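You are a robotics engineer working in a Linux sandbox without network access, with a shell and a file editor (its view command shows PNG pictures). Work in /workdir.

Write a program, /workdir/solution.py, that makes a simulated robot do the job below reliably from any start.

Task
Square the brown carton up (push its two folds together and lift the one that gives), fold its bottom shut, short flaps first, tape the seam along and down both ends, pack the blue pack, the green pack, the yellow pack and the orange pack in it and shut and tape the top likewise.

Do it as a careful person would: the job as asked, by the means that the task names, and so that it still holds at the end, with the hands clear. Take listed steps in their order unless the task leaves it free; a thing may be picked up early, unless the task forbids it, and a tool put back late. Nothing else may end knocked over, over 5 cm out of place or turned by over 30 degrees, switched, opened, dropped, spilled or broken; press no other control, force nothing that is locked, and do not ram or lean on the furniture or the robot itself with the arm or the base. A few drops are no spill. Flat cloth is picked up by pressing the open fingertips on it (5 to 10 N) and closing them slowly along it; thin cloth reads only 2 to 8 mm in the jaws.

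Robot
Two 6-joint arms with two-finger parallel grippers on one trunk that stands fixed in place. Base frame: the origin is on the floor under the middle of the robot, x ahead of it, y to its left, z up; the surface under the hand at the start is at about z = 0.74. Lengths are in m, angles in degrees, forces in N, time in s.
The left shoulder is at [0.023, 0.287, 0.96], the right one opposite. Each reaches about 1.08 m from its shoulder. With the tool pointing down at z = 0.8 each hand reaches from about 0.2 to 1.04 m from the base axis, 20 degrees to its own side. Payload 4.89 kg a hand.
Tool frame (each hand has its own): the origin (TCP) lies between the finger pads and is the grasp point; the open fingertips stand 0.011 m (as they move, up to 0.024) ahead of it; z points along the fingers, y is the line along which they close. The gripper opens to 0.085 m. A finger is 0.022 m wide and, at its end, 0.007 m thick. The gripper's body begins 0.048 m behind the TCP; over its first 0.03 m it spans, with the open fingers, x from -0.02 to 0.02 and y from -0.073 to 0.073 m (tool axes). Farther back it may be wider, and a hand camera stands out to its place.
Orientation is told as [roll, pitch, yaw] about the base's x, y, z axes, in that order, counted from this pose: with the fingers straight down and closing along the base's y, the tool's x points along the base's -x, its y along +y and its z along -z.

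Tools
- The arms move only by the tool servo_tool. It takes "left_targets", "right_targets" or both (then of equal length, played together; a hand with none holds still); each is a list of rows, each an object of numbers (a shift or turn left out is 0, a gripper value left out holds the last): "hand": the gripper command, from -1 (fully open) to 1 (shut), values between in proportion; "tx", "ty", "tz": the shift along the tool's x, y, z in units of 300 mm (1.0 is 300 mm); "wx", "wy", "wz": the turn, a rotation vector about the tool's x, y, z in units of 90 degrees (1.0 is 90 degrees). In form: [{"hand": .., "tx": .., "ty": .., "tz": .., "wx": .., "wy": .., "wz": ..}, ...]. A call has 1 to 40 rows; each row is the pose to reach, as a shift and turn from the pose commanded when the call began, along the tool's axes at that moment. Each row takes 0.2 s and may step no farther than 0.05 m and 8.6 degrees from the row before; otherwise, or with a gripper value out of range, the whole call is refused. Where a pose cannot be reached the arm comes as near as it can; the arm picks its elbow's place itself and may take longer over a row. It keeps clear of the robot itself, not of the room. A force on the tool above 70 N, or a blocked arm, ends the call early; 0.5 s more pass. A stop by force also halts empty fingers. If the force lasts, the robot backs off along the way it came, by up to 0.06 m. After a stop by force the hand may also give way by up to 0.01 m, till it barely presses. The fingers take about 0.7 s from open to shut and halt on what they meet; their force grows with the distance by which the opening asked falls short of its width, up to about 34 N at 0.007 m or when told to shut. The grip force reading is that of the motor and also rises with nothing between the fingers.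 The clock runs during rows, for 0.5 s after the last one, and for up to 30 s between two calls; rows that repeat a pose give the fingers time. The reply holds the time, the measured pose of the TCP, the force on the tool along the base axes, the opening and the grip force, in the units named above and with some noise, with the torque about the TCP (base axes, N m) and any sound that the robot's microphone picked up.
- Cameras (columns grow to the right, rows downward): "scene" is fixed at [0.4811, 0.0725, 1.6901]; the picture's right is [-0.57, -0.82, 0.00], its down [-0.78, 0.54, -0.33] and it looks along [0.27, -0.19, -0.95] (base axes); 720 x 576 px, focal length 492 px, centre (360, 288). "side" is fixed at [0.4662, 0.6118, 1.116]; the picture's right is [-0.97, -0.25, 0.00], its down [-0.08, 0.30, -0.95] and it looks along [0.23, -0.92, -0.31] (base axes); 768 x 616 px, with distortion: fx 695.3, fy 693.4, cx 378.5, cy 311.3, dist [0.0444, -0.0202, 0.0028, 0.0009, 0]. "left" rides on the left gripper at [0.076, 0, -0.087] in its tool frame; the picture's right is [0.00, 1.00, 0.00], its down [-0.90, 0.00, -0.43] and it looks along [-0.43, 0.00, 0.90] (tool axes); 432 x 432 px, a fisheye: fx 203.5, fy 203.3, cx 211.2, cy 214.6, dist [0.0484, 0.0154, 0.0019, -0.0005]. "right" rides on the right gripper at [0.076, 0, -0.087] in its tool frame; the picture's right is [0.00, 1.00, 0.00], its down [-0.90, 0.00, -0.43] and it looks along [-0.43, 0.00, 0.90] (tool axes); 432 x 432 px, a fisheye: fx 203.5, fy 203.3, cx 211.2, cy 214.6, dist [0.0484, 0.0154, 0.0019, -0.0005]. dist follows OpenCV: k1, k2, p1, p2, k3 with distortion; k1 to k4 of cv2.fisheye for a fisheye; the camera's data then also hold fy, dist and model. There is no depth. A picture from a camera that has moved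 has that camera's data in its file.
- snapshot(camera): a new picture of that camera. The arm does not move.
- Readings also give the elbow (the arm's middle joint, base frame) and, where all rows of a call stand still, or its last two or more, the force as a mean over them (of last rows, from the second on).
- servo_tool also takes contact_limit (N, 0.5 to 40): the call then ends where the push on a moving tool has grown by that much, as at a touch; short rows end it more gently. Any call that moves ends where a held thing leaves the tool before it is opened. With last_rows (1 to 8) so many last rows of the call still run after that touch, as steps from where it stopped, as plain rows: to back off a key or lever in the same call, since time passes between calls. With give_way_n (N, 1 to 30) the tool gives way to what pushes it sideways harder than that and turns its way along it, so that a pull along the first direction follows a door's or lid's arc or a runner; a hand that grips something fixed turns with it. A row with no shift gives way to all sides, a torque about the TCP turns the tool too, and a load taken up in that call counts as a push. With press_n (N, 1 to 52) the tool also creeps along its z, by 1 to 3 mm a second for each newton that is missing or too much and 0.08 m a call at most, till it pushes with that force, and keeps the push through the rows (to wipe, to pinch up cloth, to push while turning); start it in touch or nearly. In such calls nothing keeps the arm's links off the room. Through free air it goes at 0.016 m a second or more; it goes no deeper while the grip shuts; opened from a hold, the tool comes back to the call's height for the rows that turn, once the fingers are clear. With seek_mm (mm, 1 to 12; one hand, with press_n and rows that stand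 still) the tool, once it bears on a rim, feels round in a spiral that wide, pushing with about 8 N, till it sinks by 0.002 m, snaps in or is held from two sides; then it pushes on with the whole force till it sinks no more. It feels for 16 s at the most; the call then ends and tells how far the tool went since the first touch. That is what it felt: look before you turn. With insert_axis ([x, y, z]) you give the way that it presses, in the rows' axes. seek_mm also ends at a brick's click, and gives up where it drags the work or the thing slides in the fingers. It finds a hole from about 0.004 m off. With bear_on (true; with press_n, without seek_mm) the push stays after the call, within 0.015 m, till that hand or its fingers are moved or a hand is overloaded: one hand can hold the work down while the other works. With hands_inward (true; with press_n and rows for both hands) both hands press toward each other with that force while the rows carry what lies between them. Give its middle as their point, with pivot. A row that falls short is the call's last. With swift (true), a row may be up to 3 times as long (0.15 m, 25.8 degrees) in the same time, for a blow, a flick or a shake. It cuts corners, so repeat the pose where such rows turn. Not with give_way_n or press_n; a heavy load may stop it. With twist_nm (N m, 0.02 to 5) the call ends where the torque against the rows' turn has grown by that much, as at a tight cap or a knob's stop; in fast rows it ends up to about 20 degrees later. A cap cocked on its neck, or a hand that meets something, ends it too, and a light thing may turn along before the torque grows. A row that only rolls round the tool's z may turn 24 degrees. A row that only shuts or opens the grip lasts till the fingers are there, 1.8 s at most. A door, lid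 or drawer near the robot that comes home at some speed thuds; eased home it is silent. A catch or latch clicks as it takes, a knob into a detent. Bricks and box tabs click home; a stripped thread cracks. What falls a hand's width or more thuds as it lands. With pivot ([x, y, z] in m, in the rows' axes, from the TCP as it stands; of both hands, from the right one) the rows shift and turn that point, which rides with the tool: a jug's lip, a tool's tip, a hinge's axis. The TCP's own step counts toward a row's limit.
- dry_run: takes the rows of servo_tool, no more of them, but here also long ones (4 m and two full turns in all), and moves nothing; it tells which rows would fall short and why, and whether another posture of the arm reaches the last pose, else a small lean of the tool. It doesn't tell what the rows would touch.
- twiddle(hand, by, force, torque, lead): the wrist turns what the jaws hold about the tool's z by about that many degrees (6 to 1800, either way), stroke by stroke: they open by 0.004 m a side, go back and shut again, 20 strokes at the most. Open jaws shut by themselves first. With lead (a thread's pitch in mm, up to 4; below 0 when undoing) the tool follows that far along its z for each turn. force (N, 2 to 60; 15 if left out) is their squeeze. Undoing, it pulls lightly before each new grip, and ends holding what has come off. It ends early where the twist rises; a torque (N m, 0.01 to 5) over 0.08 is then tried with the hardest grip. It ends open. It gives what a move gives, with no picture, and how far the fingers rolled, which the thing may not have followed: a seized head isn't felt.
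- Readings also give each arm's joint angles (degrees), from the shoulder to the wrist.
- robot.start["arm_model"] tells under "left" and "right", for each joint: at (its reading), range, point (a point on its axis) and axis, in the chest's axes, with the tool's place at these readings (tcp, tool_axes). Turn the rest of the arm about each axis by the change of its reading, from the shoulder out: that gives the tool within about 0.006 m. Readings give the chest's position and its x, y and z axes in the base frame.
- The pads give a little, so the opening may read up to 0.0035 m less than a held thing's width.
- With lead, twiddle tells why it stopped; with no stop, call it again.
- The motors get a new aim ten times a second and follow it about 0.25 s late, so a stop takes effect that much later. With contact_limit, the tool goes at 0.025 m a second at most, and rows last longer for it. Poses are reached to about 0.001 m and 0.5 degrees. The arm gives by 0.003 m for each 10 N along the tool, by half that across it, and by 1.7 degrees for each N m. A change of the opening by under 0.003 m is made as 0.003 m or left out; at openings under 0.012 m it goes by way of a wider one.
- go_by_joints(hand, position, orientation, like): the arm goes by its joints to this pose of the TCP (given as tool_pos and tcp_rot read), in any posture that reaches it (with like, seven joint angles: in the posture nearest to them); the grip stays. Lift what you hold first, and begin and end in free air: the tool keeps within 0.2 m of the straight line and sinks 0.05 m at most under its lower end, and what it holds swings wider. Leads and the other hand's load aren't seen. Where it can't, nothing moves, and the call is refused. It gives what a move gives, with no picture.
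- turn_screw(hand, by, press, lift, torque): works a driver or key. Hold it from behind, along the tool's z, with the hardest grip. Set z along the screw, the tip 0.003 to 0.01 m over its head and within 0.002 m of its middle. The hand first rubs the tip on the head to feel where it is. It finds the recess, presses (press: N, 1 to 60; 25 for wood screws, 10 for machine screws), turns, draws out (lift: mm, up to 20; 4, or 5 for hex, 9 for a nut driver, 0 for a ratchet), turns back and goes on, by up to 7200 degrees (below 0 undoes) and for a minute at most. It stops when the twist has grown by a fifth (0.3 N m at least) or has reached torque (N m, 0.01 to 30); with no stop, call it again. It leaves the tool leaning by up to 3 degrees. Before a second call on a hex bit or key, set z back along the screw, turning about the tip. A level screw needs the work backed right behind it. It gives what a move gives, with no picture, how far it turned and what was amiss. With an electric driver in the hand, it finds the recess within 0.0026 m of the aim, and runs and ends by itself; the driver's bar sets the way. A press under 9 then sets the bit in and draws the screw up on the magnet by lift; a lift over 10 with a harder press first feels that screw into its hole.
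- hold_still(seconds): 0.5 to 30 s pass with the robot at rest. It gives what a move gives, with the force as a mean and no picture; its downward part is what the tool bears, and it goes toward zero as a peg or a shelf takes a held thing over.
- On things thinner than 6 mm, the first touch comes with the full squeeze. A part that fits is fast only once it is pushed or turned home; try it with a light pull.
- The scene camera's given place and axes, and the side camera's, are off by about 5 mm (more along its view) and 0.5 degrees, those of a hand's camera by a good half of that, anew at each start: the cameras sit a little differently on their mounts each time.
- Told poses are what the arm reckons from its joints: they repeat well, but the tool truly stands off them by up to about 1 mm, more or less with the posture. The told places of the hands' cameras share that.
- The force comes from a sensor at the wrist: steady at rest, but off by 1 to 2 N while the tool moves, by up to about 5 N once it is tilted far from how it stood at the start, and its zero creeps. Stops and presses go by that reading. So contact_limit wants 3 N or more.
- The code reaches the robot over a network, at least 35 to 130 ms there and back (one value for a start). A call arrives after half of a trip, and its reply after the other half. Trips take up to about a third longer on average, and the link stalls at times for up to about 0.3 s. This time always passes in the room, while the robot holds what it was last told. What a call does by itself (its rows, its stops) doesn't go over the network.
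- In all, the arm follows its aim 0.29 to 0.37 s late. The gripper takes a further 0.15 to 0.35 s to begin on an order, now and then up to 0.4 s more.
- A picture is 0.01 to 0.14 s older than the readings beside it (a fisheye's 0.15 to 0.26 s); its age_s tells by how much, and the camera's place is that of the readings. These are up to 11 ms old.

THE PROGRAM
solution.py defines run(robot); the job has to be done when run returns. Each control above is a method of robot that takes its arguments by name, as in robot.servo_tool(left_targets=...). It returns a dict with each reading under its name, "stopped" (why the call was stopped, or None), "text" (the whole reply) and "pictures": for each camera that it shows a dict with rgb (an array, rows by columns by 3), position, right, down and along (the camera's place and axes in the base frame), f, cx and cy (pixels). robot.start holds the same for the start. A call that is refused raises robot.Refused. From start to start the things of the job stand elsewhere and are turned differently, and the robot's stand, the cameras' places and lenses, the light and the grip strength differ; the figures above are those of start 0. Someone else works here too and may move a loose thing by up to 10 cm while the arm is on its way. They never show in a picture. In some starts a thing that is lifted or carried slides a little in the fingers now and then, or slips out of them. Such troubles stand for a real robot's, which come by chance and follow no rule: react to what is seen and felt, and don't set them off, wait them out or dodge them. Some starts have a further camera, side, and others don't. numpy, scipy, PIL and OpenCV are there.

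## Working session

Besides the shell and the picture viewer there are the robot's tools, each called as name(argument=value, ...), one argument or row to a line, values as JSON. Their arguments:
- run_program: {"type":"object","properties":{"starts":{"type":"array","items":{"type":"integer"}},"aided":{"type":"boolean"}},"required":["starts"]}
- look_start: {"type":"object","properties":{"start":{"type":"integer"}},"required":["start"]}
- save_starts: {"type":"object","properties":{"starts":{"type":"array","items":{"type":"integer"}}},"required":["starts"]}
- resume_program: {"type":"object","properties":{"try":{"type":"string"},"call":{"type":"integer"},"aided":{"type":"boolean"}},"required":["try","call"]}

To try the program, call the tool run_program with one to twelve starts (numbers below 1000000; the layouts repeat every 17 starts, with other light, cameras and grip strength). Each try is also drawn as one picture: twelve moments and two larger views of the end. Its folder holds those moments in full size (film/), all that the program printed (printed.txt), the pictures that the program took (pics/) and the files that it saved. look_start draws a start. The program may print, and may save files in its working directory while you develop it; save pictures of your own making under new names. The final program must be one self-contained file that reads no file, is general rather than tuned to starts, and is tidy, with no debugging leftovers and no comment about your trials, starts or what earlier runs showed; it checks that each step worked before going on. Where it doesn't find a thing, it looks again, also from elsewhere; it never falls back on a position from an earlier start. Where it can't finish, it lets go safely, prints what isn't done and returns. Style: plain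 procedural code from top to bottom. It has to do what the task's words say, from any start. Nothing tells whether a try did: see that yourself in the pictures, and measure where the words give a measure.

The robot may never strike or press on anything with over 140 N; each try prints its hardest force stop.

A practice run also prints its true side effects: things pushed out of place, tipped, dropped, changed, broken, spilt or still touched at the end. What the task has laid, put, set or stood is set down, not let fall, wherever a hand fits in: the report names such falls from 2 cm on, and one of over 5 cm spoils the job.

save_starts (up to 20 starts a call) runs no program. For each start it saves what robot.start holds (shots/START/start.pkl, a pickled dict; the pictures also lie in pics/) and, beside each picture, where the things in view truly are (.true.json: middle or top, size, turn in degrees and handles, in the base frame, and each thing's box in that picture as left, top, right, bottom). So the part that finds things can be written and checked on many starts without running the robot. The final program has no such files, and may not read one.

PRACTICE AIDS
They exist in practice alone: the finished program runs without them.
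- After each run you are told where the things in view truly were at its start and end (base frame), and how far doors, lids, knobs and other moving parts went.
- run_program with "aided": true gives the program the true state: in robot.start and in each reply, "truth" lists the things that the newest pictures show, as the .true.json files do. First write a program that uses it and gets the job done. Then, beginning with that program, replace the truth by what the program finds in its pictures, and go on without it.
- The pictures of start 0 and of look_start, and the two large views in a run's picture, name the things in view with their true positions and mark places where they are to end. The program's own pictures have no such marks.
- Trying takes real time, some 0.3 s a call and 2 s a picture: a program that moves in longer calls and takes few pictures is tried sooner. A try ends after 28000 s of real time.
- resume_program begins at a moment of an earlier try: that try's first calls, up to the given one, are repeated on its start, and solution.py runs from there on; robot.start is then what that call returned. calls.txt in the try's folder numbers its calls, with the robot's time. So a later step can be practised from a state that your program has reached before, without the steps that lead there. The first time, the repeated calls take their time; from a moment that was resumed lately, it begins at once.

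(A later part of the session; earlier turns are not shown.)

View /workdir/dev/card.png

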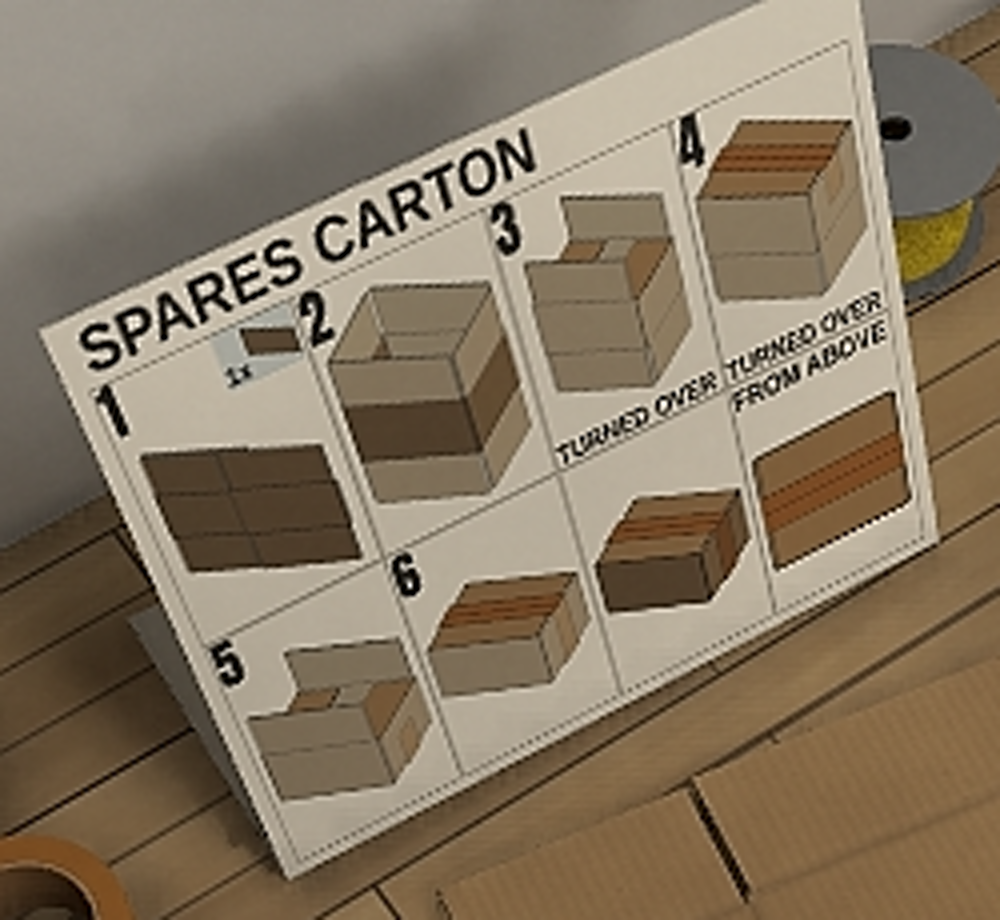

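View /workdir/dev/gun.png

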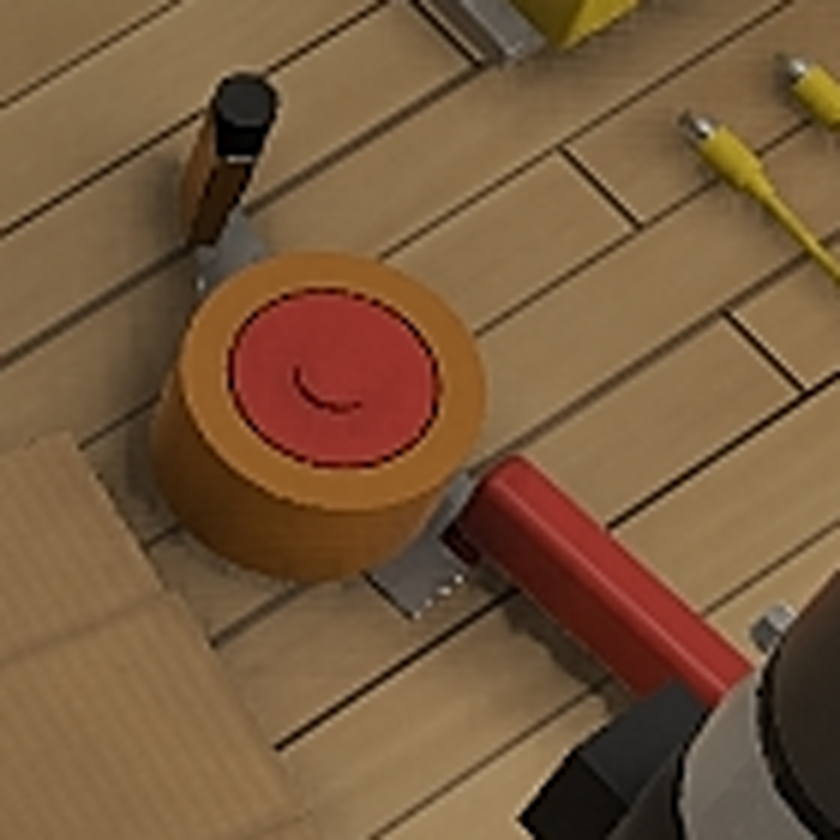

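View /workdir/dev/m0.png

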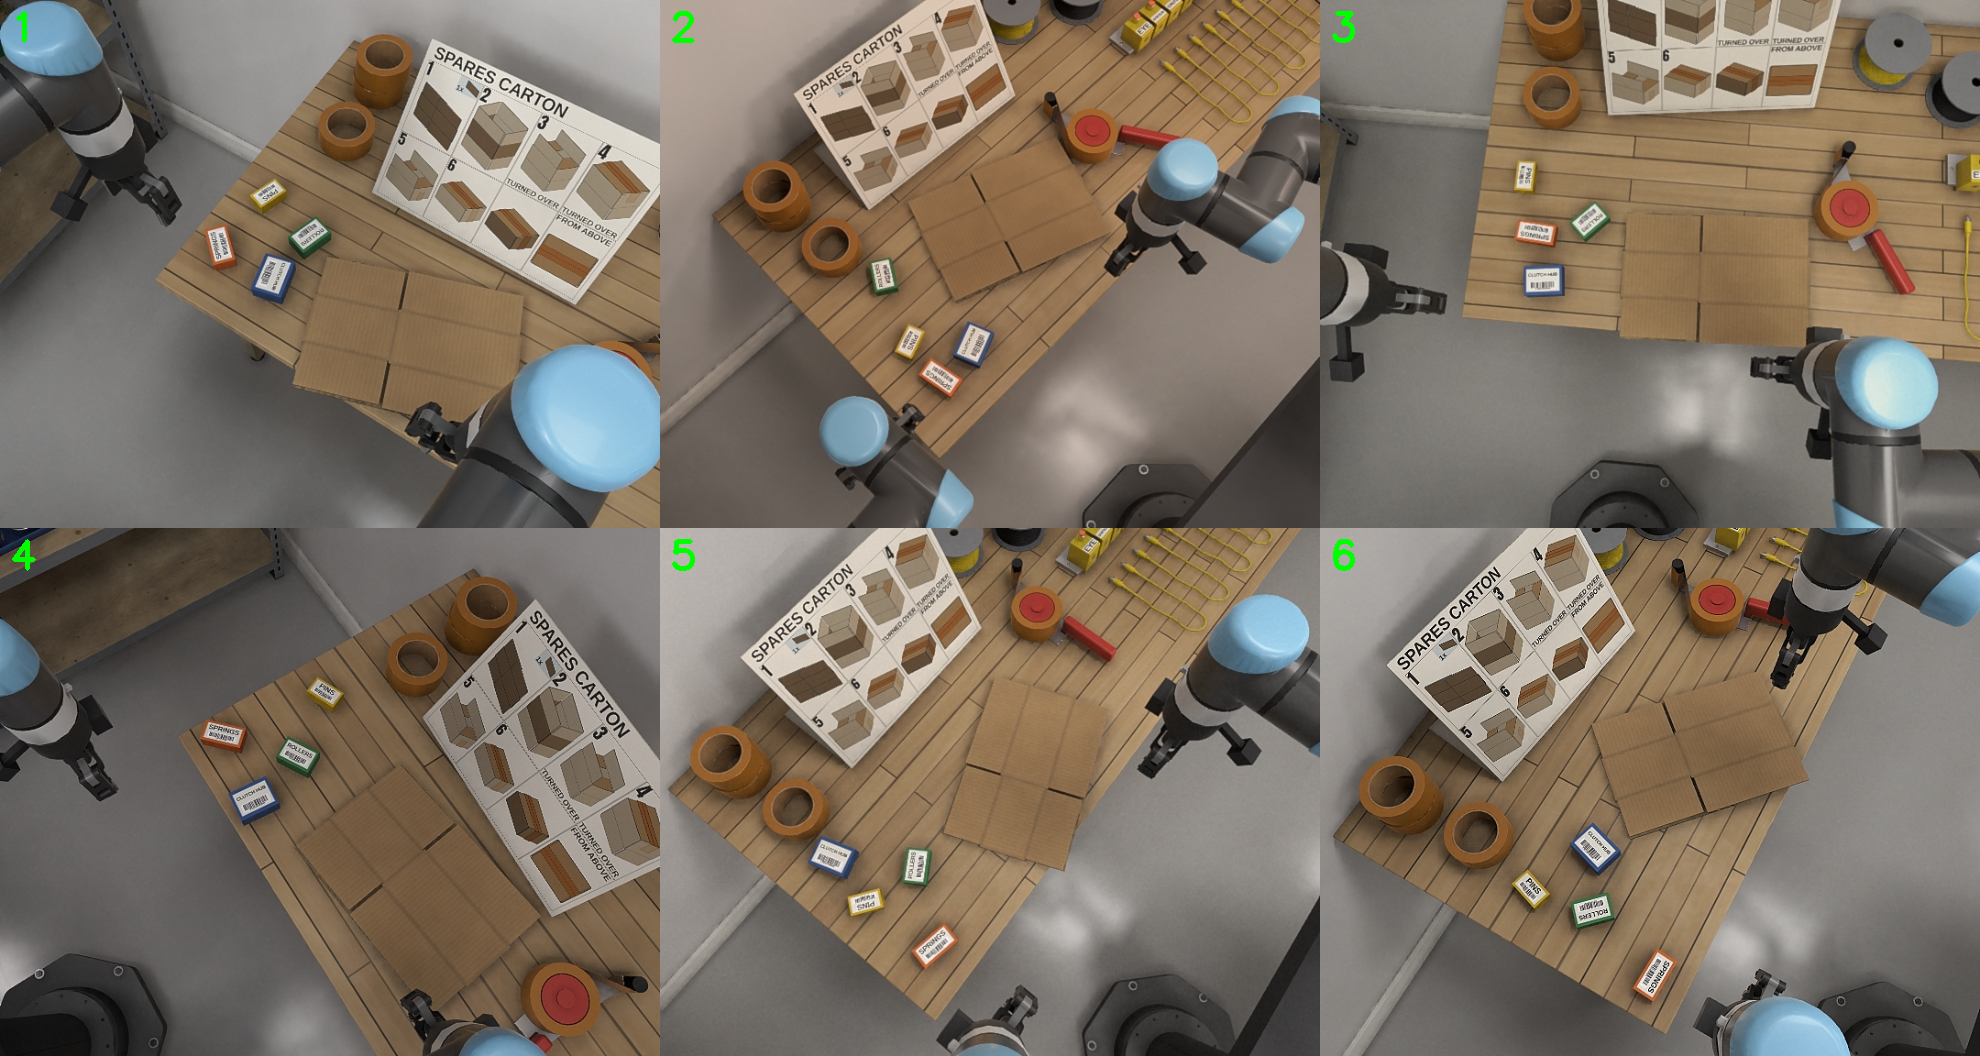

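```bash
cd /workdir; cat > dev/lay.py <<'E'
import cv2, numpy as np, sys, json, pickle, glob
for i in range(17):
    T={}
    for f in glob.glob(f'shots/{i}/pics/*.true.json'):
        for t in json.load(open(f))['things']: T[t['name']]=t
    s=pickle.load(open(f'shots/{i}/start.pkl','rb'))
    print(i, list(s['pictures'])[3:], s['pictures']['scene']['position'], round(s['pictures']['scene']['f']), s['left_tool_pos'], s['right_tool_pos'])
    o=''
    for n in ['brown carton','brown carton inside','red tape gun','blue pack','green pack','yellow pack','orange pack']:
        t=T.get(n)
        if t: o+=' %s %s %s|'%(n.replace('brown ','')[:8],t.get('centre',t.get('top'))[:2],t['yaw'])
    print(o)
    ex=[n for n in T if not n.startswith('brown') and n not in ['red tape gun','blue pack','green pack','yellow pack','orange pack']]
    if ex: print('  extra',[T[n] for n in ex])
names=set()
for f in glob.glob('shots/*/pics/*.true.json'):
    for t in json.load(open(f))['things']: names.add(t['name'])
print(names)
for f in glob.glob('shots/3/pics/*.true.json'):
    for t in json.load(open(f))['things']: T[t['name']]=t
T={}
for f in glob.glob('shots/3/pics/*.true.json'):
    for t in json.load(open(f))['things']: T[t['name']]=t
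for n,t in T.items(): t.pop('box',0); print(t)
E
python3 dev/lay.py
```

```text
0 ['side'] [0.4811 0.0725 1.6901] 492 [0.5946, 0.1316, 1.0643] [0.5382, -0.3472, 0.9734]
 carton [0.782, -0.224] -101.0| carton i [0.741, -0.217] -101.0| red tape [0.768, -0.574] 5.0| blue pac [0.623, 0.027] -38.0| green pa [0.771, -0.018] 150.0| yellow p [0.85, 0.106] -177.0| orange p [0.859, 0.014] 99.0|
1 ['side'] [ 0.4635 -0.2582  1.6773] 618 [0.6757, 0.1776, 1.0131] [0.5901, -0.3441, 1.0824]
 carton [0.769, -0.147] -72.0| carton i [0.729, -0.16] -72.0| blue pac [0.76, 0.042] -166.0| green pa [0.863, 0.034] 162.0| yellow p [0.898, 0.149] 161.0| orange p [0.761, 0.16] 49.0|
2 ['side'] [0.4293 0.277  2.068 ] 750 [0.5934, 0.327, 1.0005] [0.5355, -0.1654, 1.0448]
 carton i [0.789, -0.075] -109.0| blue pac [0.656, 0.085] -68.0| green pa [0.884, 0.115] -31.0| yellow p [0.748, 0.169] 111.0| orange p [0.655, 0.175] 11.0|
3 ['side'] [ 0.5616 -0.0451  1.7657] 586 [0.6, 0.2888, 1.076] [0.5572, -0.2444, 1.025]
 carton [0.714, -0.076] -88.0| carton i [0.672, -0.077] -88.0| blue pac [0.682, 0.174] -83.0| green pa [0.806, 0.1] 136.0| yellow p [0.885, 0.236] -180.0| orange p [0.774, 0.201] 86.0|
4 ['side'] [ 0.6326 -0.2373  1.7478] 645 [0.5312, 0.1781, 0.9893] [0.7152, -0.3766, 0.9786]
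 carton i [0.812, -0.112] -84.0| red tape [0.903, -0.473] 7.0| blue pac [0.705, 0.086] -6.0| green pa [0.814, 0.116] -61.0| yellow p [0.924, 0.195] -68.0| orange p [0.722, 0.224] -47.0|
  extra [{'name': 'yellow lead', 'centre': [0.788, -0.71, 0.743], 'corners': [[0.89, -0.685, 0.746], [0.702, -0.692, 0.742], [0.702, -0.728, 0.742], [0.89, -0.735, 0.746]], 'top_z': 0.746, 'box': [-40, 236, -14, 281]}]
5 ['side'] [0.6039 0.0805 1.7296] 558 [0.538, 0.1586, 1.0579] [0.5742, -0.3083, 1.0214]
 carton [0.726, -0.178] -70.0| carton i [0.686, -0.192] -70.0| blue pac [0.934, 0.125] -163.0| green pa [0.799, 0.041] -58.0| yellow p [0.83, 0.149] 53.0| orange p [0.681, 0.13] -102.0|
6 ['side'] [0.6438 0.1483 1.7563] 627 [0.5446, 0.132, 1.0436] [0.6914, -0.3622, 1.0444]
 carton [0.837, -0.238] -132.0| carton i [0.806, -0.21] -132.0| red tape [0.865, -0.608] 10.0| blue pac [0.857, -0.03] 163.0| green pa [0.805, 0.066] 44.0| yellow p [0.918, 0.086] 163.0| orange p [0.661, 0.107] 87.0|
7 ['side'] [0.5387 0.0035 1.7393] 579 [0.5952, 0.2433, 1.0385] [0.5919, -0.3954, 1.0093]
 carton [0.876, -0.182] -74.0| carton i [0.836, -0.193] -74.0| blue pac [0.805, 0.122] 61.0| green pa [0.864, 0.014] 45.0| yellow p [0.916, 0.112] -76.0| orange p [1.002, 0.0] -66.0|
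8 ['side'] [0.4968 0.0358 1.747 ] 494 [0.5332, 0.1721, 1.0163] [0.5418, -0.2442, 0.9996]
 carton [0.712, -0.146] -68.0| carton i [0.673, -0.161] -68.0| blue pac [0.622, 0.172] -162.0| green pa [0.869, 0.078] -129.0| yellow p [0.765, 0.087] -147.0| orange p [0.78, 0.195] -38.0|
9 ['side'] [ 0.523  -0.1645  1.7628] 588 [0.5565, 0.236, 1.0078] [0.6359, -0.2669, 1.0221]
 carton [0.647, -0.168] -80.0| carton i [0.605, -0.176] -80.0| blue pac [0.625, 0.077] 120.0| green pa [0.582, 0.184] 174.0| yellow p [0.744, 0.021] 37.0| orange p [0.813, 0.204] 68.0|
10 ['side'] [ 0.7501 -0.3227  1.7731] 602 [0.644, 0.0616, 0.994] [0.6059, -0.5242, 1.0187]
 carton [0.827, -0.314] -66.0| carton i [0.788, -0.331] -66.0| red tape [0.935, -0.642] -6.0| blue pac [0.8, -0.103] -9.0| green pa [0.933, -0.106] -156.0| yellow p [0.885, 0.009] 160.0| orange p [0.776, -0.011] 52.0|
11 ['side'] [ 0.3304 -0.1599  1.7051] 721 [0.5456, 0.129, 1.0215] [0.5586, -0.389, 1.01]
 carton [0.769, -0.21] -101.0| carton i [0.728, -0.202] -101.0| red tape [0.812, -0.602] 8.0| blue pac [0.629, -0.029] -148.0| green pa [0.636, 0.111] -91.0| yellow p [0.835, 0.087] -82.0| orange p [0.77, -0.042] -166.0|
12 ['side'] [ 0.371  -0.1184  1.7401] 701 [0.6717, 0.1909, 1.0173] [0.5596, -0.3294, 1.0679]
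 carton [0.741, -0.242] -88.0| carton i [0.699, -0.243] -88.0| blue pac [0.645, -0.05] 126.0| green pa [0.749, -0.062] 92.0| yellow p [0.87, -0.078] -127.0| orange p [0.8, 0.068] -160.0|
13 ['side'] [0.532  0.0277 1.7491] 491 [0.5375, 0.1587, 1.0164] [0.6108, -0.2501, 1.0703]
 carton i [0.684, -0.105] -90.0| blue pac [0.626, 0.149] -49.0| green pa [0.889, 0.072] -158.0| yellow p [0.805, 0.134] 123.0| orange p [0.726, 0.104] 85.0|
14 ['side'] [0.5729 0.1133 1.7169] 564 [0.5198, 0.2096, 1.0031] [0.574, -0.3145, 0.9904]
 carton [0.733, -0.145] -71.0| carton i [0.693, -0.158] -71.0| red tape [0.82, -0.512] 9.0| blue pac [0.748, 0.202] -4.0| green pa [0.728, 0.121] -163.0| yellow p [0.925, 0.141] 13.0| orange p [0.645, 0.196] -100.0|
15 ['side'] [0.5805 0.0469 1.7554] 467 [0.5352, 0.1662, 1.0036] [0.6054, -0.2934, 0.9928]
 carton i [0.78, -0.182] -67.0| red tape [0.83, -0.553] 21.0| blue pac [0.779, 0.026] 110.0| green pa [0.67, 0.143] -121.0| yellow p [0.682, -0.021] -111.0| orange p [0.838, 0.146] 162.0|
16 ['side'] [ 0.5879 -0.1567  1.7727] 642 [0.5162, 0.2183, 1.0049] [0.6874, -0.3888, 1.0168]
 carton i [0.745, -0.137] -69.0| red tape [0.901, -0.504] -1.0| blue pac [0.665, 0.065] -115.0| green pa [0.795, 0.107] -18.0| yellow p [0.938, 0.098] 48.0| orange p [0.743, 0.206] 43.0|
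  extra [{'name': 'yellow lead', 'centre': [0.738, -0.71, 0.743], 'corners': [[0.84, -0.685, 0.746], [0.652, -0.692, 0.742], [0.652, -0.728, 0.742], [0.84, -0.735, 0.746]], 'top_z': 0.746, 'box': [-40, 234, -21, 271]}]
{'brown carton right bottom flap', 'red tape gun', 'yellow pack', 'brown carton front bottom flap', 'brown carton back top flap', 'brown carton right wall', 'green pack', 'brown carton inside', 'blue pack', 'brown carton back wall', 'yellow lead', 'brown carton right top flap', 'brown carton left bottom flap', 'orange pack', 'brown carton left wall', 'brown carton front top flap', 'brown carton left top flap', 'brown carton back bottom flap', 'brown carton'}
{'name': 'brown carton', 'centre': [0.714, -0.076, 0.742], 'size': [0.21, 0.096, 0.004], 'yaw': -88.0, 'tilt': 0, 'foot_top_z': [0.74, 0.743]}
{'name': 'blue pack', 'centre': [0.682, 0.174, 0.757], 'size': [0.072, 0.056, 0.034], 'yaw': -83.0, 'tilt': 0, 'foot_top_z': [0.74, 0.774]}
{'name': 'brown carton inside', 'top': [0.672, -0.077, 0.818], 'size': [0.198, 0.138], 'yaw': -88.0}
{'name': 'green pack', 'centre': [0.806, 0.1, 0.755], 'size': [0.066, 0.045, 0.03], 'yaw': 136.0, 'tilt': 0, 'foot_top_z': [0.74, 0.77]}
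{'name': 'yellow pack', 'centre': [0.885, 0.236, 0.753], 'size': [0.06, 0.036, 0.026], 'yaw': -180.0, 'tilt': 0, 'foot_top_z': [0.74, 0.766]}
{'name': 'orange pack', 'centre': [0.774, 0.201, 0.754], 'size': [0.075, 0.04, 0.028], 'yaw': 86.0, 'tilt': 0, 'foot_top_z': [0.74, 0.768]}
{'name': 'brown carton back bottom flap', 'centre': [0.633, -0.229, 0.751], 'handles': [[0.605, -0.264, 0.751]], 'moves': 'turns', 'axis': [0.04, -1.0, 0.0], 'pivot': [0.672, -0.227, 0.751], 'now': 0.0, 'shut_open': [90.0, 0.0]}
{'name': 'brown carton right bottom flap', 'centre': [0.638, -0.259, 0.744], 'handles': [[0.608, -0.236, 0.744]], 'moves': 'turns', 'axis': [-0.04, 1.0, -0.03], 'pivot': [0.677, -0.257, 0.744], 'now': -0.0, 'shut_open': [90.0, 0.0]}
{'name': 'brown carton back wall', 'centre': [0.72, -0.226, 0.751], 'moves': 'turns', 'axis': [-1.0, -0.04, 0.0], 'pivot': [0.724, -0.33, 0.749], 'now': 178.0, 'shut_open': [90.0, 0.0]}
{'name': 'brown carton right wall', 'centre': [0.721, -0.256, 0.744], 'moves': 'turns', 'axis': [-1.0, -0.04, 0.0], 'pivot': [0.718, -0.181, 0.743], 'now': 2.0, 'shut_open': [90.0, 0.0]}
{'name': 'brown carton front bottom flap', 'centre': [0.628, -0.079, 0.742], 'handles': [[0.597, -0.046, 0.742]], 'moves': 'turns', 'axis': [-0.04, 1.0, 0.0], 'pivot': [0.666, -0.077, 0.742], 'now': 0.0, 'shut_open': [90.0, 0.0]}
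{'name': 'brown carton left bottom flap', 'centre': [0.631, -0.049, 0.748], 'handles': [[0.602, -0.074, 0.749]], 'moves': 'turns', 'axis': [0.04, -1.0, 0.03], 'pivot': [0.669, -0.047, 0.748], 'now': 0.0, 'shut_open': [90.0, 0.0]}
{'name': 'brown carton back top flap', 'centre': [0.806, -0.222, 0.751], 'handles': [[0.836, -0.221, 0.751]], 'moves': 'turns', 'axis': [-0.04, 1.0, 0.0], 'pivot': [0.768, -0.224, 0.751], 'now': 0.0, 'shut_open': [90.0, 0.0]}
{'name': 'brown carton right top flap', 'centre': [0.803, -0.253, 0.744], 'handles': [[0.833, -0.252, 0.744]], 'moves': 'turns', 'axis': [0.04, -1.0, 0.03], 'pivot': [0.765, -0.254, 0.744], 'now': -0.0, 'shut_open': [90.0, 0.0]}
{'name': 'brown carton left wall', 'centre': [0.713, -0.046, 0.748], 'moves': 'turns', 'axis': [-1.0, -0.04, 0.0], 'pivot': [0.716, -0.121, 0.749], 'now': 2.0, 'shut_open': [90.0, 0.0]}
{'name': 'brown carton front top flap', 'centre': [0.801, -0.073, 0.742], 'handles': [[0.83, -0.072, 0.742]], 'moves': 'turns', 'axis': [0.04, -1.0, 0.0], 'pivot': [0.762, -0.074, 0.742], 'now': 0.0, 'shut_open': [90.0, 0.0]}
```

View /workdir/dev/m1.png

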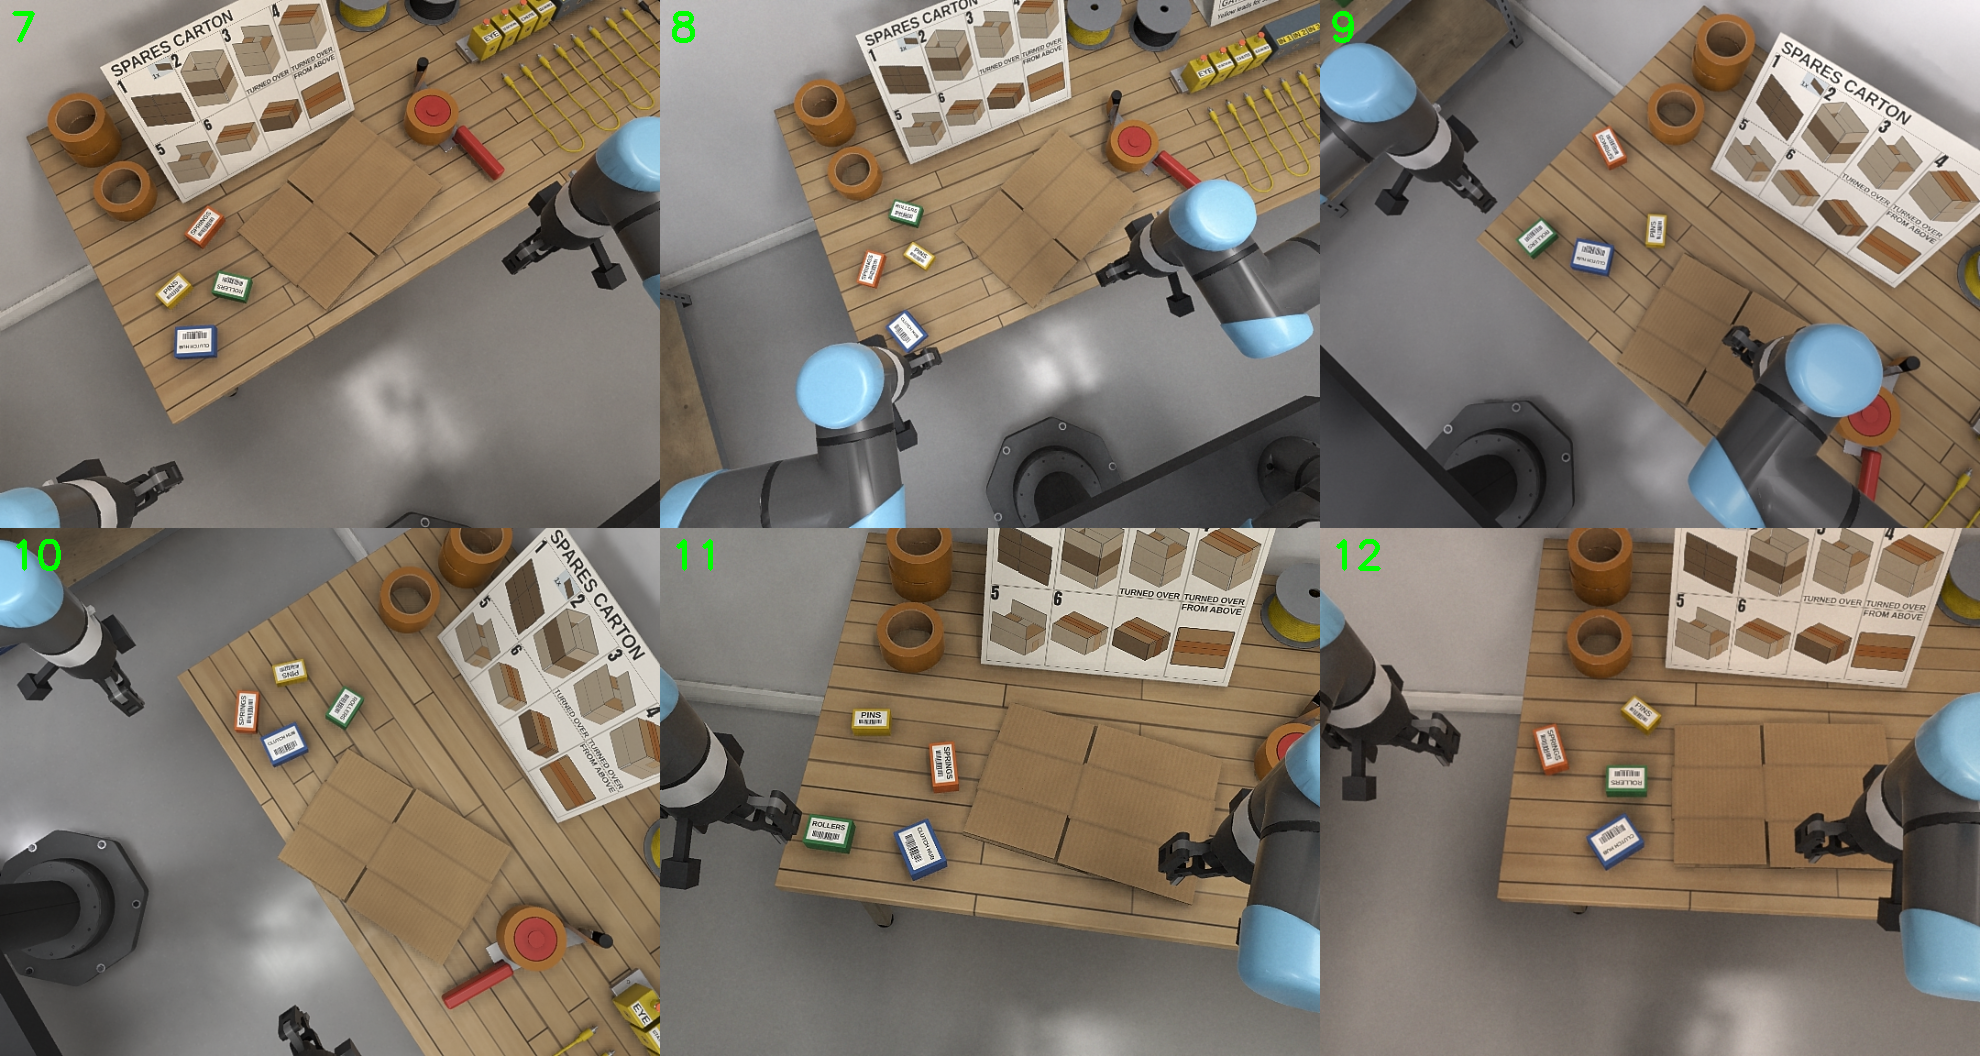

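View /workdir/dev/m2.png

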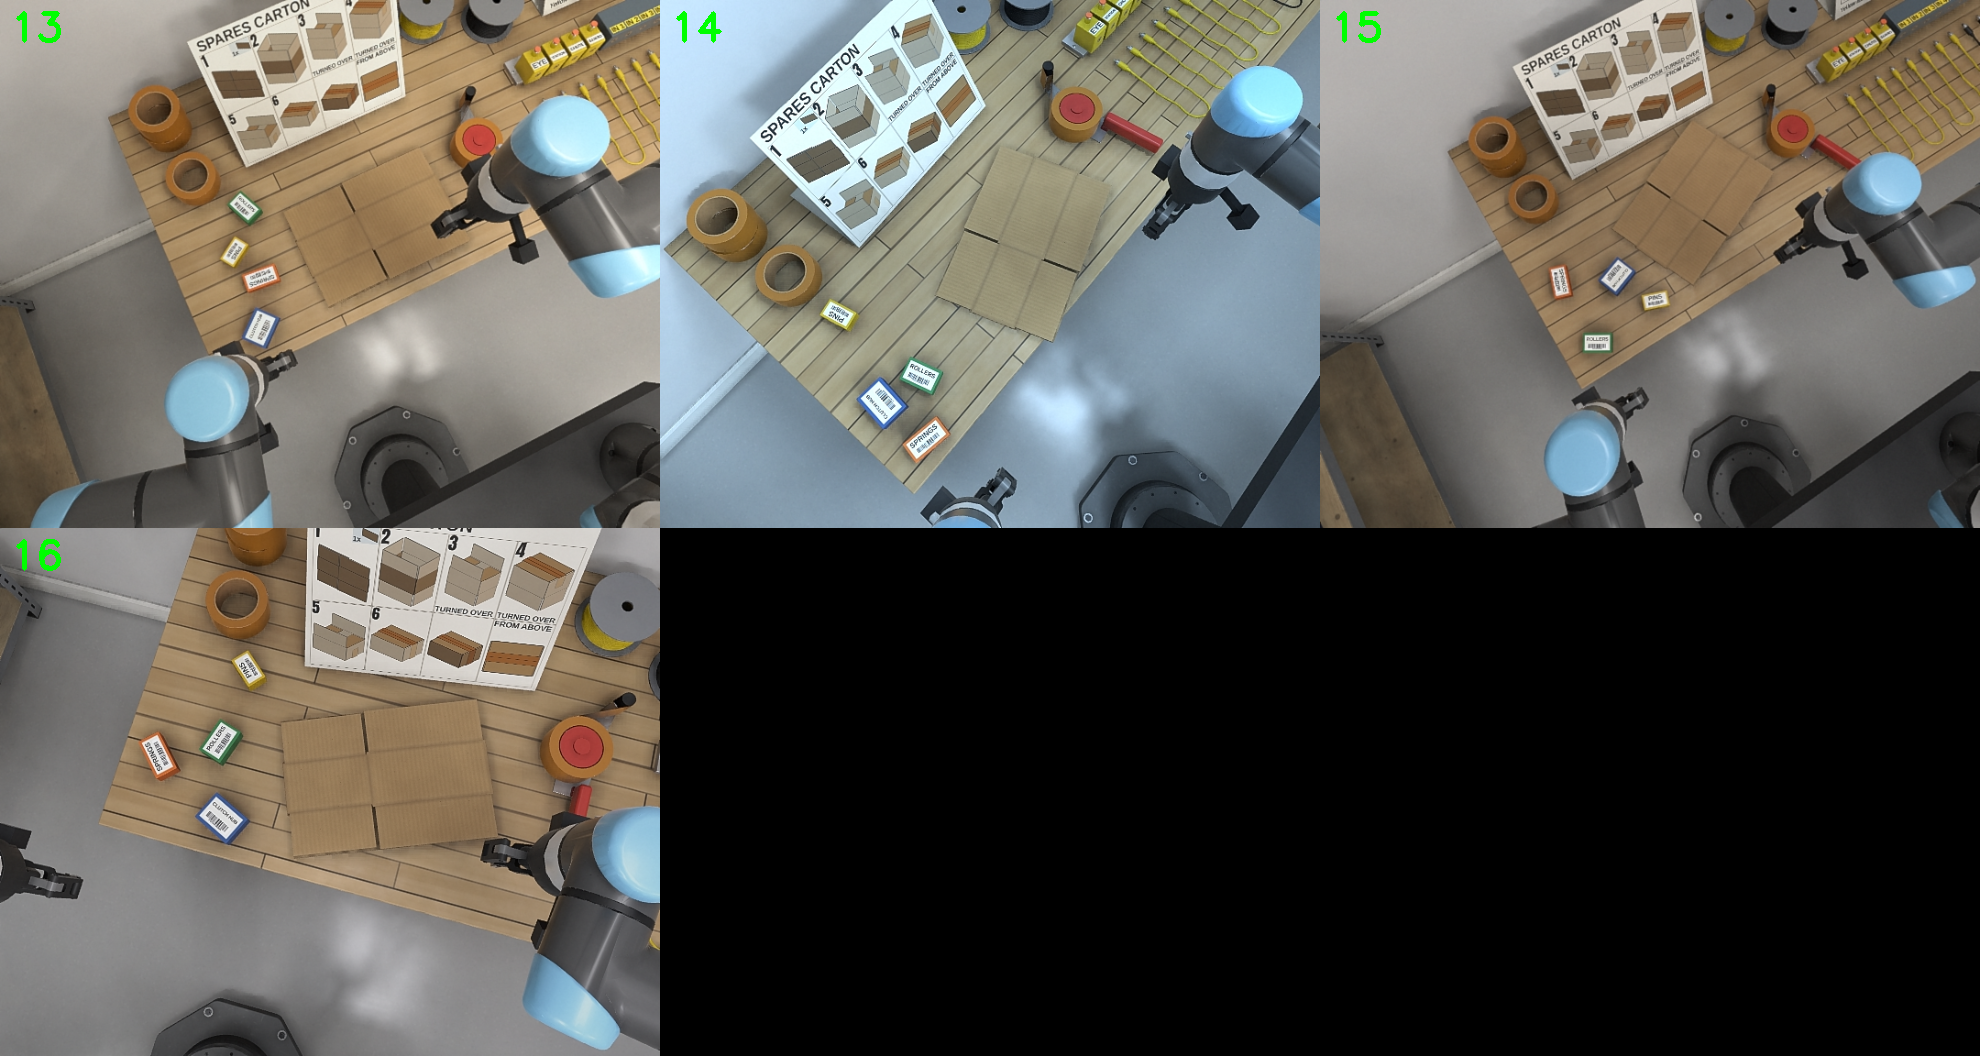

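```bash
cd /workdir; cat > dev/lib.py <<'E'
import numpy as np, cv2, time, json
from scipy.spatial.transform import Rotation as Rot
np.set_printoptions(precision=4, suppress=True, linewidth=150)
R0=np.diag([-1.,1.,-1.])
S={'robot':None,'last':None,'cmd':{},'grip':{'left':-1,'right':-1}}
def unit(v):
    v=np.asarray(v,float); return v/np.linalg.norm(v)
def rot(axis,deg): return Rot.from_rotvec(unit(axis)*np.radians(deg)).as_matrix()
def rpy2R(r): return Rot.from_euler('xyz',r,degrees=True).as_matrix()@R0
def R2rpy(R): return Rot.from_matrix(R@R0).as_euler('xyz',degrees=True)
def pose(p,R):
    T=np.eye(4); T[:3,:3]=R; T[:3,3]=p; return T
def axes(z,x=None,y=None):
    z=unit(z)
    if y is None:
        x=unit(np.asarray(x,float)-z*np.dot(x,z)); y=np.cross(z,x)
    else:
        y=unit(np.asarray(y,float)-z*np.dot(y,z)); x=np.cross(y,z)
    return np.c_[x,y,z]
def meas(h):
    r=S['last']; return pose(r[h+'_tool_pos'],rpy2R(r[h+'_tcp_rot']))
def init(robot):
    S['robot']=robot; S['last']=robot.start
    for h in('left','right'): S['cmd'][h]=meas(h)
def interp(A,B,t):
    rv=Rot.from_matrix(A[:3,:3].T@B[:3,:3]).as_rotvec()
    return pose(A[:3,3]*(1-t)+B[:3,3]*t,A[:3,:3]@Rot.from_rotvec(rv*t).as_matrix())
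def dist(A,B):
    return np.linalg.norm(A[:3,3]-B[:3,3]),np.degrees(Rot.from_matrix(A[:3,:3].T@B[:3,:3]).magnitude())
def row(A,B,g=None):
    D=np.linalg.inv(A)@B; t=D[:3,3]/.3; w=Rot.from_matrix(D[:3,:3]).as_rotvec()/(np.pi/2)
    d=dict(tx=t[0],ty=t[1],tz=t[2],wx=w[0],wy=w[1],wz=w[2])
    if g is not None: d['hand']=g
    return {k:float(v) for k,v in d.items()}
def status(tag=''):
    r=S['last']
    print('[%s] t=%.1f stop=%s'%(tag,r['time'],r['stopped']),*['\n    %s p=%s r=%s F=%s M=%s gap=%.4f gf=%s'%(h[0],r[h+'_tool_pos'],r[h+'_tcp_rot'],r[h+'_wrist_force'],r[h+'_moment'],r[h+'_finger_gap'],r[h+'_gripper_force']) for h in('left','right')])
def play(paths,grips=None,**kw):
    """paths: {hand:[poses]} equal length"""
    n=len(next(iter(paths.values())))
    for i in range(0,n,40):
        a={}
        for h,P in paths.items():
            a[h+'_targets']=[row(S['cmd'][h],T,None if not grips or h not in grips else grips[h][i+k]) for k,T in enumerate(P[i:i+40])]
        r=S['robot'].servo_tool(**a,**kw); S['last']=r
        if r['stopped']:
            for h in paths: S['cmd'][h]=meas(h)
            print('  STOP',r['stopped'])
            return r
        for h,P in paths.items(): S['cmd'][h]=P[i:i+40][-1]
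    return r
def move(left=None,right=None,v=.04,w=7.5,**kw):
    W={h:(T if isinstance(T,list) else [T]) for h,T in(('left',left),('right',right)) if T is not None}
    paths={h:[] for h in W}; cur={h:S['cmd'][h] for h in W}
    for k in range(max(len(x) for x in W.values())):
        nxt={h:W[h][min(k,len(W[h])-1)] for h in W}
        n=max(1,*[int(np.ceil(max(dist(cur[h],nxt[h])[0]/v,dist(cur[h],nxt[h])[1]/w)-1e-6)) for h in W])
        for h in W: paths[h]+=[interp(cur[h],nxt[h],(j+1)/n) for j in range(n)]
        cur=nxt
    return play(paths,**kw)
def grip(left=None,right=None,n=2):
    G={h:g for h,g in(('left',left),('right',right)) if g is not None}
    return play({h:[S['cmd'][h]]*n for h in G},{h:[g]*n for h,g in G.items()})
def gap2g(gap): return float(np.clip(1-2*gap/.085,-1,1))
def snap(cam):
    r=S['robot'].snapshot(camera=cam); S['snap']=r
    return r['pictures'][cam]
def truth(r=None):
    r=r or S['snap']; t=r.get('truth')
    if t is None: return {}
    if isinstance(t,dict): t=t.get('things',t)
    return {x['name']:x for x in t}
CAMP=np.array([.076,0,-.087]); CAMA=unit([-.43,0,.903])
def cam_pose(eye,target,up):
    """tool pose that puts the hand camera at eye, looking at target; the tool's x leans toward up"""
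    a=unit(np.subtract(target,eye)); y=unit(np.cross(a,up)); u=np.cross(y,a)
    Rc=np.c_[u,y,a]; u0=np.cross([0,1,0],CAMA); R=Rc@np.c_[u0,[0,1,0],CAMA].T
    return pose(np.asarray(eye)-R@CAMP,R)
E
cat > dev/e1.py <<'E'
def run(robot):
    init(robot)
    print(type(robot.start.get('truth')), str(robot.start.get('truth'))[:300])
    T=truth(robot.start); g=np.array(T['red tape gun']['centre'])
    t0=time.time()
    r=move(right=pose([g[0],g[1],.98],R0)); print(r['text'],list(r['pictures']),list(r),time.time()-t0)
    snap('right'); print(S['snap']['text'], time.time()-t0)
    for dx in (-.05,.04,.12):
        move(right=pose([g[0]+dx+.03,g[1],.86],R0)); status('top'); snap('right')
    snap('side'); snap('scene')
    for eye,tg in (([.89,-.42,.87],[.89,-.56,.77]),([.80,-.42,.87],[.80,-.56,.77]),([.70,-.42,.87],[.72,-.56,.77])):
        move(right=pose([g[0],g[1],.98],R0))
        P=cam_pose(eye,tg,[0,0,1]); print(P)
        Pz=P.copy(); Pz[2,3]+=.1
        print(robot.dry_run(right_targets=[row(S['cmd']['right'],Pz),row(S['cmd']['right'],P)])['text'])
    print(time.time()-t0)
E
cat dev/lib.py dev/e1.py > solution.py
```

```text
(no output)
```

run_program(
  starts=[0],
  aided=true,
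)

```text
start 0: the program ran to its end; ended at 12 s after 16 calls; force stops 0; side effects: none; picture: runs/002_start0/film.png
truly, at the start (base frame, m): brown carton middle [0.782, -0.224, 0.742], turned -101.0 degrees; blue pack middle [0.623, 0.027, 0.757], turned -38.0 degrees; brown carton inside top [0.741, -0.217, 0.818], turned -101.0 degrees; green pack middle [0.771, -0.018, 0.755], turned 150.0 degrees; yellow pack middle [0.85, 0.106, 0.753], turned -177.0 degrees; orange pack middle [0.859, 0.014, 0.754], turned 99.0 degrees; brown carton back bottom flap middle [0.67, -0.356, 0.751], turned to 0.0 degrees (shut 90.0, open 0.0); brown carton right bottom flap middle [0.668, -0.386, 0.744], turned to -0.0 degrees (shut 90.0, open 0.0); brown carton back wall middle [0.755, -0.372, 0.751], turned to 178.0 degrees (shut 90.0, open 0.0); brown carton front bottom flap middle [0.698, -0.208, 0.742], turned to 0.0 degrees (shut 90.0, open 0.0); brown carton left bottom flap middle [0.707, -0.179, 0.748], turned to 0.0 degrees (shut 90.0, open 0.0); brown carton left wall middle [0.788, -0.195, 0.748], turned to 2.0 degrees (shut 90.0, open 0.0); brown carton back top flap middle [0.839, -0.388, 0.751], turned to 0.0 degrees (shut 90.0, open 0.0); red tape gun middle [0.768, -0.574, 0.769], turned 5.0 degrees; brown carton front top flap middle [0.867, -0.24, 0.742], turned to 0.0 degrees (shut 90.0, open 0.0); brown carton left top flap middle [0.869, -0.21, 0.748], turned to 0.0 degrees (shut 90.0, open 0.0)
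truly, at the end (base frame, m): brown carton middle [0.782, -0.224, 0.742], turned -101.0 degrees; blue pack middle [0.623, 0.027, 0.757], turned -38.0 degrees; brown carton inside top [0.741, -0.217, 0.818], turned -101.0 degrees; green pack middle [0.771, -0.018, 0.755], turned 150.0 degrees; yellow pack middle [0.85, 0.106, 0.753], turned -177.0 degrees; orange pack middle [0.859, 0.014, 0.754], turned 99.0 degrees; red tape gun middle [0.768, -0.574, 0.769], turned 5.0 degrees; brown carton right wall middle [0.749, -0.401, 0.744], turned to 2.0 degrees (shut 90.0, open 0.0); brown carton back top flap middle [0.839, -0.388, 0.751], turned to 0.0 degrees (shut 90.0, open 0.0); brown carton back wall middle [0.755, -0.372, 0.751], turned to 178.0 degrees (shut 90.0, open 0.0); brown carton right bottom flap middle [0.668, -0.386, 0.744], turned to -0.0 degrees (shut 90.0, open 0.0); yellow plug middle [0.812, -0.785, 0.746], turned -90.0 degrees; brown carton back bottom flap middle [0.67, -0.356, 0.751], turned to 0.0 degrees (shut 90.0, open 0.0); yellow lead middle [0.688, -0.81, 0.743]; yellow plug middle [0.812, -0.835, 0.746], turned -90.0 degrees; yellow plug middle [0.812, -0.885, 0.746], turned -90.0 degrees
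truly, parts that move: brown carton back bottom flap turns from 90 (shut) to 0 (open) degrees: 0 at the start, 0 to 0 on the way, 0 at the end; brown carton right bottom flap turns from 90 (shut) to 0 (open) degrees: -0 at the start, -0 to -0 on the way, -0 at the end; brown carton back wall turns from 90 (shut) to 0 (open) degrees: 178 at the start, 178 to 178 on the way, 178 at the end; brown carton front bottom flap turns from 90 (shut) to 0 (open) degrees: 0 at the start, 0 to 0 on the way, 0 at the end; brown carton left bottom flap turns from 90 (shut) to 0 (open) degrees: 0 at the start, 0 to 0 on the way, 0 at the end; brown carton left wall turns from 90 (shut) to 0 (open) degrees: 2 at the start, 2 to 2 on the way, 2 at the end; brown carton back top flap turns from 90 (shut) to 0 (open) degrees: 0 at the start, 0 to 0 on the way, 0 at the end; brown carton front top flap turns from 90 (shut) to 0 (open) degrees: 0 at the start, 0 to 0 on the way, 0 at the end
est position: [0.0001, -0.0001, 0.9599]
chest axes: [[1.0, 0.0, -0.0001], [0.0, 1.0, 0.0], [0.0001, 0.0, 1.0]] [] ['stopped', 'text', 'time', 'left_tool_pos', 'left_tcp_rot', 'left_wrist_force', 'left_moment', 'left_finger_gap', 'left_gripper_force', 'left_joint angles', 'left_elbow', 'right_tool_pos', 'right_tcp_rot', 'right_wrist_force', 'right_moment', 'right_finger_gap', 'right_gripper_force', 'right_joint angles', 'right_elbow', "right joints allow a turn about the tool's z of", 'chest position', 'chest axes', 'truth', 'pictures'] 2.241710662841797
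taken 3.1010191440582275
[top] t=4.4 stop=None 
    l p=[0.5946, 0.1316, 1.0644] r=[0.0, 0.0, 0.1] F=[1.1, 0.0, -0.3] M=[0.01, 0.16, 0.0] gap=0.0851 gf=0.1 
    r p=[0.7476, -0.5741, 0.8597] r=[0.2, 0.0, -0.1] F=[0.1, 0.1, 0.1] M=[-0.03, 0.01, 0.01] gap=0.0851 gf=0.2
[top] t=5.9 stop=None 
    l p=[0.5946, 0.1319, 1.0643] r=[0.0, 0.0, 0.1] F=[0.2, -0.2, -0.9] M=[0.03, 0.04, -0.02] gap=0.0851 gf=0.1 
    r p=[0.8374, -0.5739, 0.8598] r=[0.2, 0.1, -0.1] F=[0.2, -0.3, 0.1] M=[0.04, 0.03, 0.0] gap=0.0851 gf=0.1
[top] t=7.4 stop=None 
    l p=[0.5946, 0.1316, 1.0643] r=[0.0, 0.0, 0.1] F=[0.4, 0.7, -0.1] M=[-0.11, 0.05, 0.0] gap=0.0851 gf=0.0 
    r p=[0.9185, -0.5742, 0.8603] r=[0.2, 0.0, -0.1] F=[-0.1, 0.2, 0.1] M=[-0.05, -0.02, 0.0] gap=0.0851 gf=0.0
[[ 0.     -1.      0.      0.89  ]
 [-0.1749  0.     -0.9846 -0.4924]
 [ 0.9846  0.     -0.1749  0.78  ]
 [ 0.      0.      0.      1.    ]]
right hand would fall short: row 1, 2 (row 1: the arm would meet the robot's body; short by 0.013 m and 8.0 degrees; no clear posture reaches the last pose from here; it does with the tool turned by [0.0, -5.0, 30.0] degrees about the base axes)
[[ 0.     -1.      0.      0.8   ]
 [-0.1749  0.     -0.9846 -0.4924]
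 [ 0.9846  0.     -0.1749  0.78  ]
 [ 0.      0.      0.      1.    ]]
right hand would fall short: row 1, 2 (row 1: the arm would meet the robot's body; short by 0.01 m and 8.0 degrees; no clear posture reaches the last pose from here; it does with the tool turned by [0.0, 3.0, -15.0] degrees about the base axes)
[[ 0.0241 -0.9899  0.1394  0.7103]
 [-0.1685 -0.1414 -0.9755 -0.4921]
 [ 0.9854  0.     -0.1702  0.7803]
 [ 0.      0.      0.      1.    ]]
right hand would fall short: row 1, 2 (row 1: the arm would meet the robot's body; short by 0.024 m and 20.0 degrees; no clear posture reaches the last pose from here; it does with the tool turned by [-10.0, -3.0, 10.0] degrees about the base axes)
14.708773851394653
```

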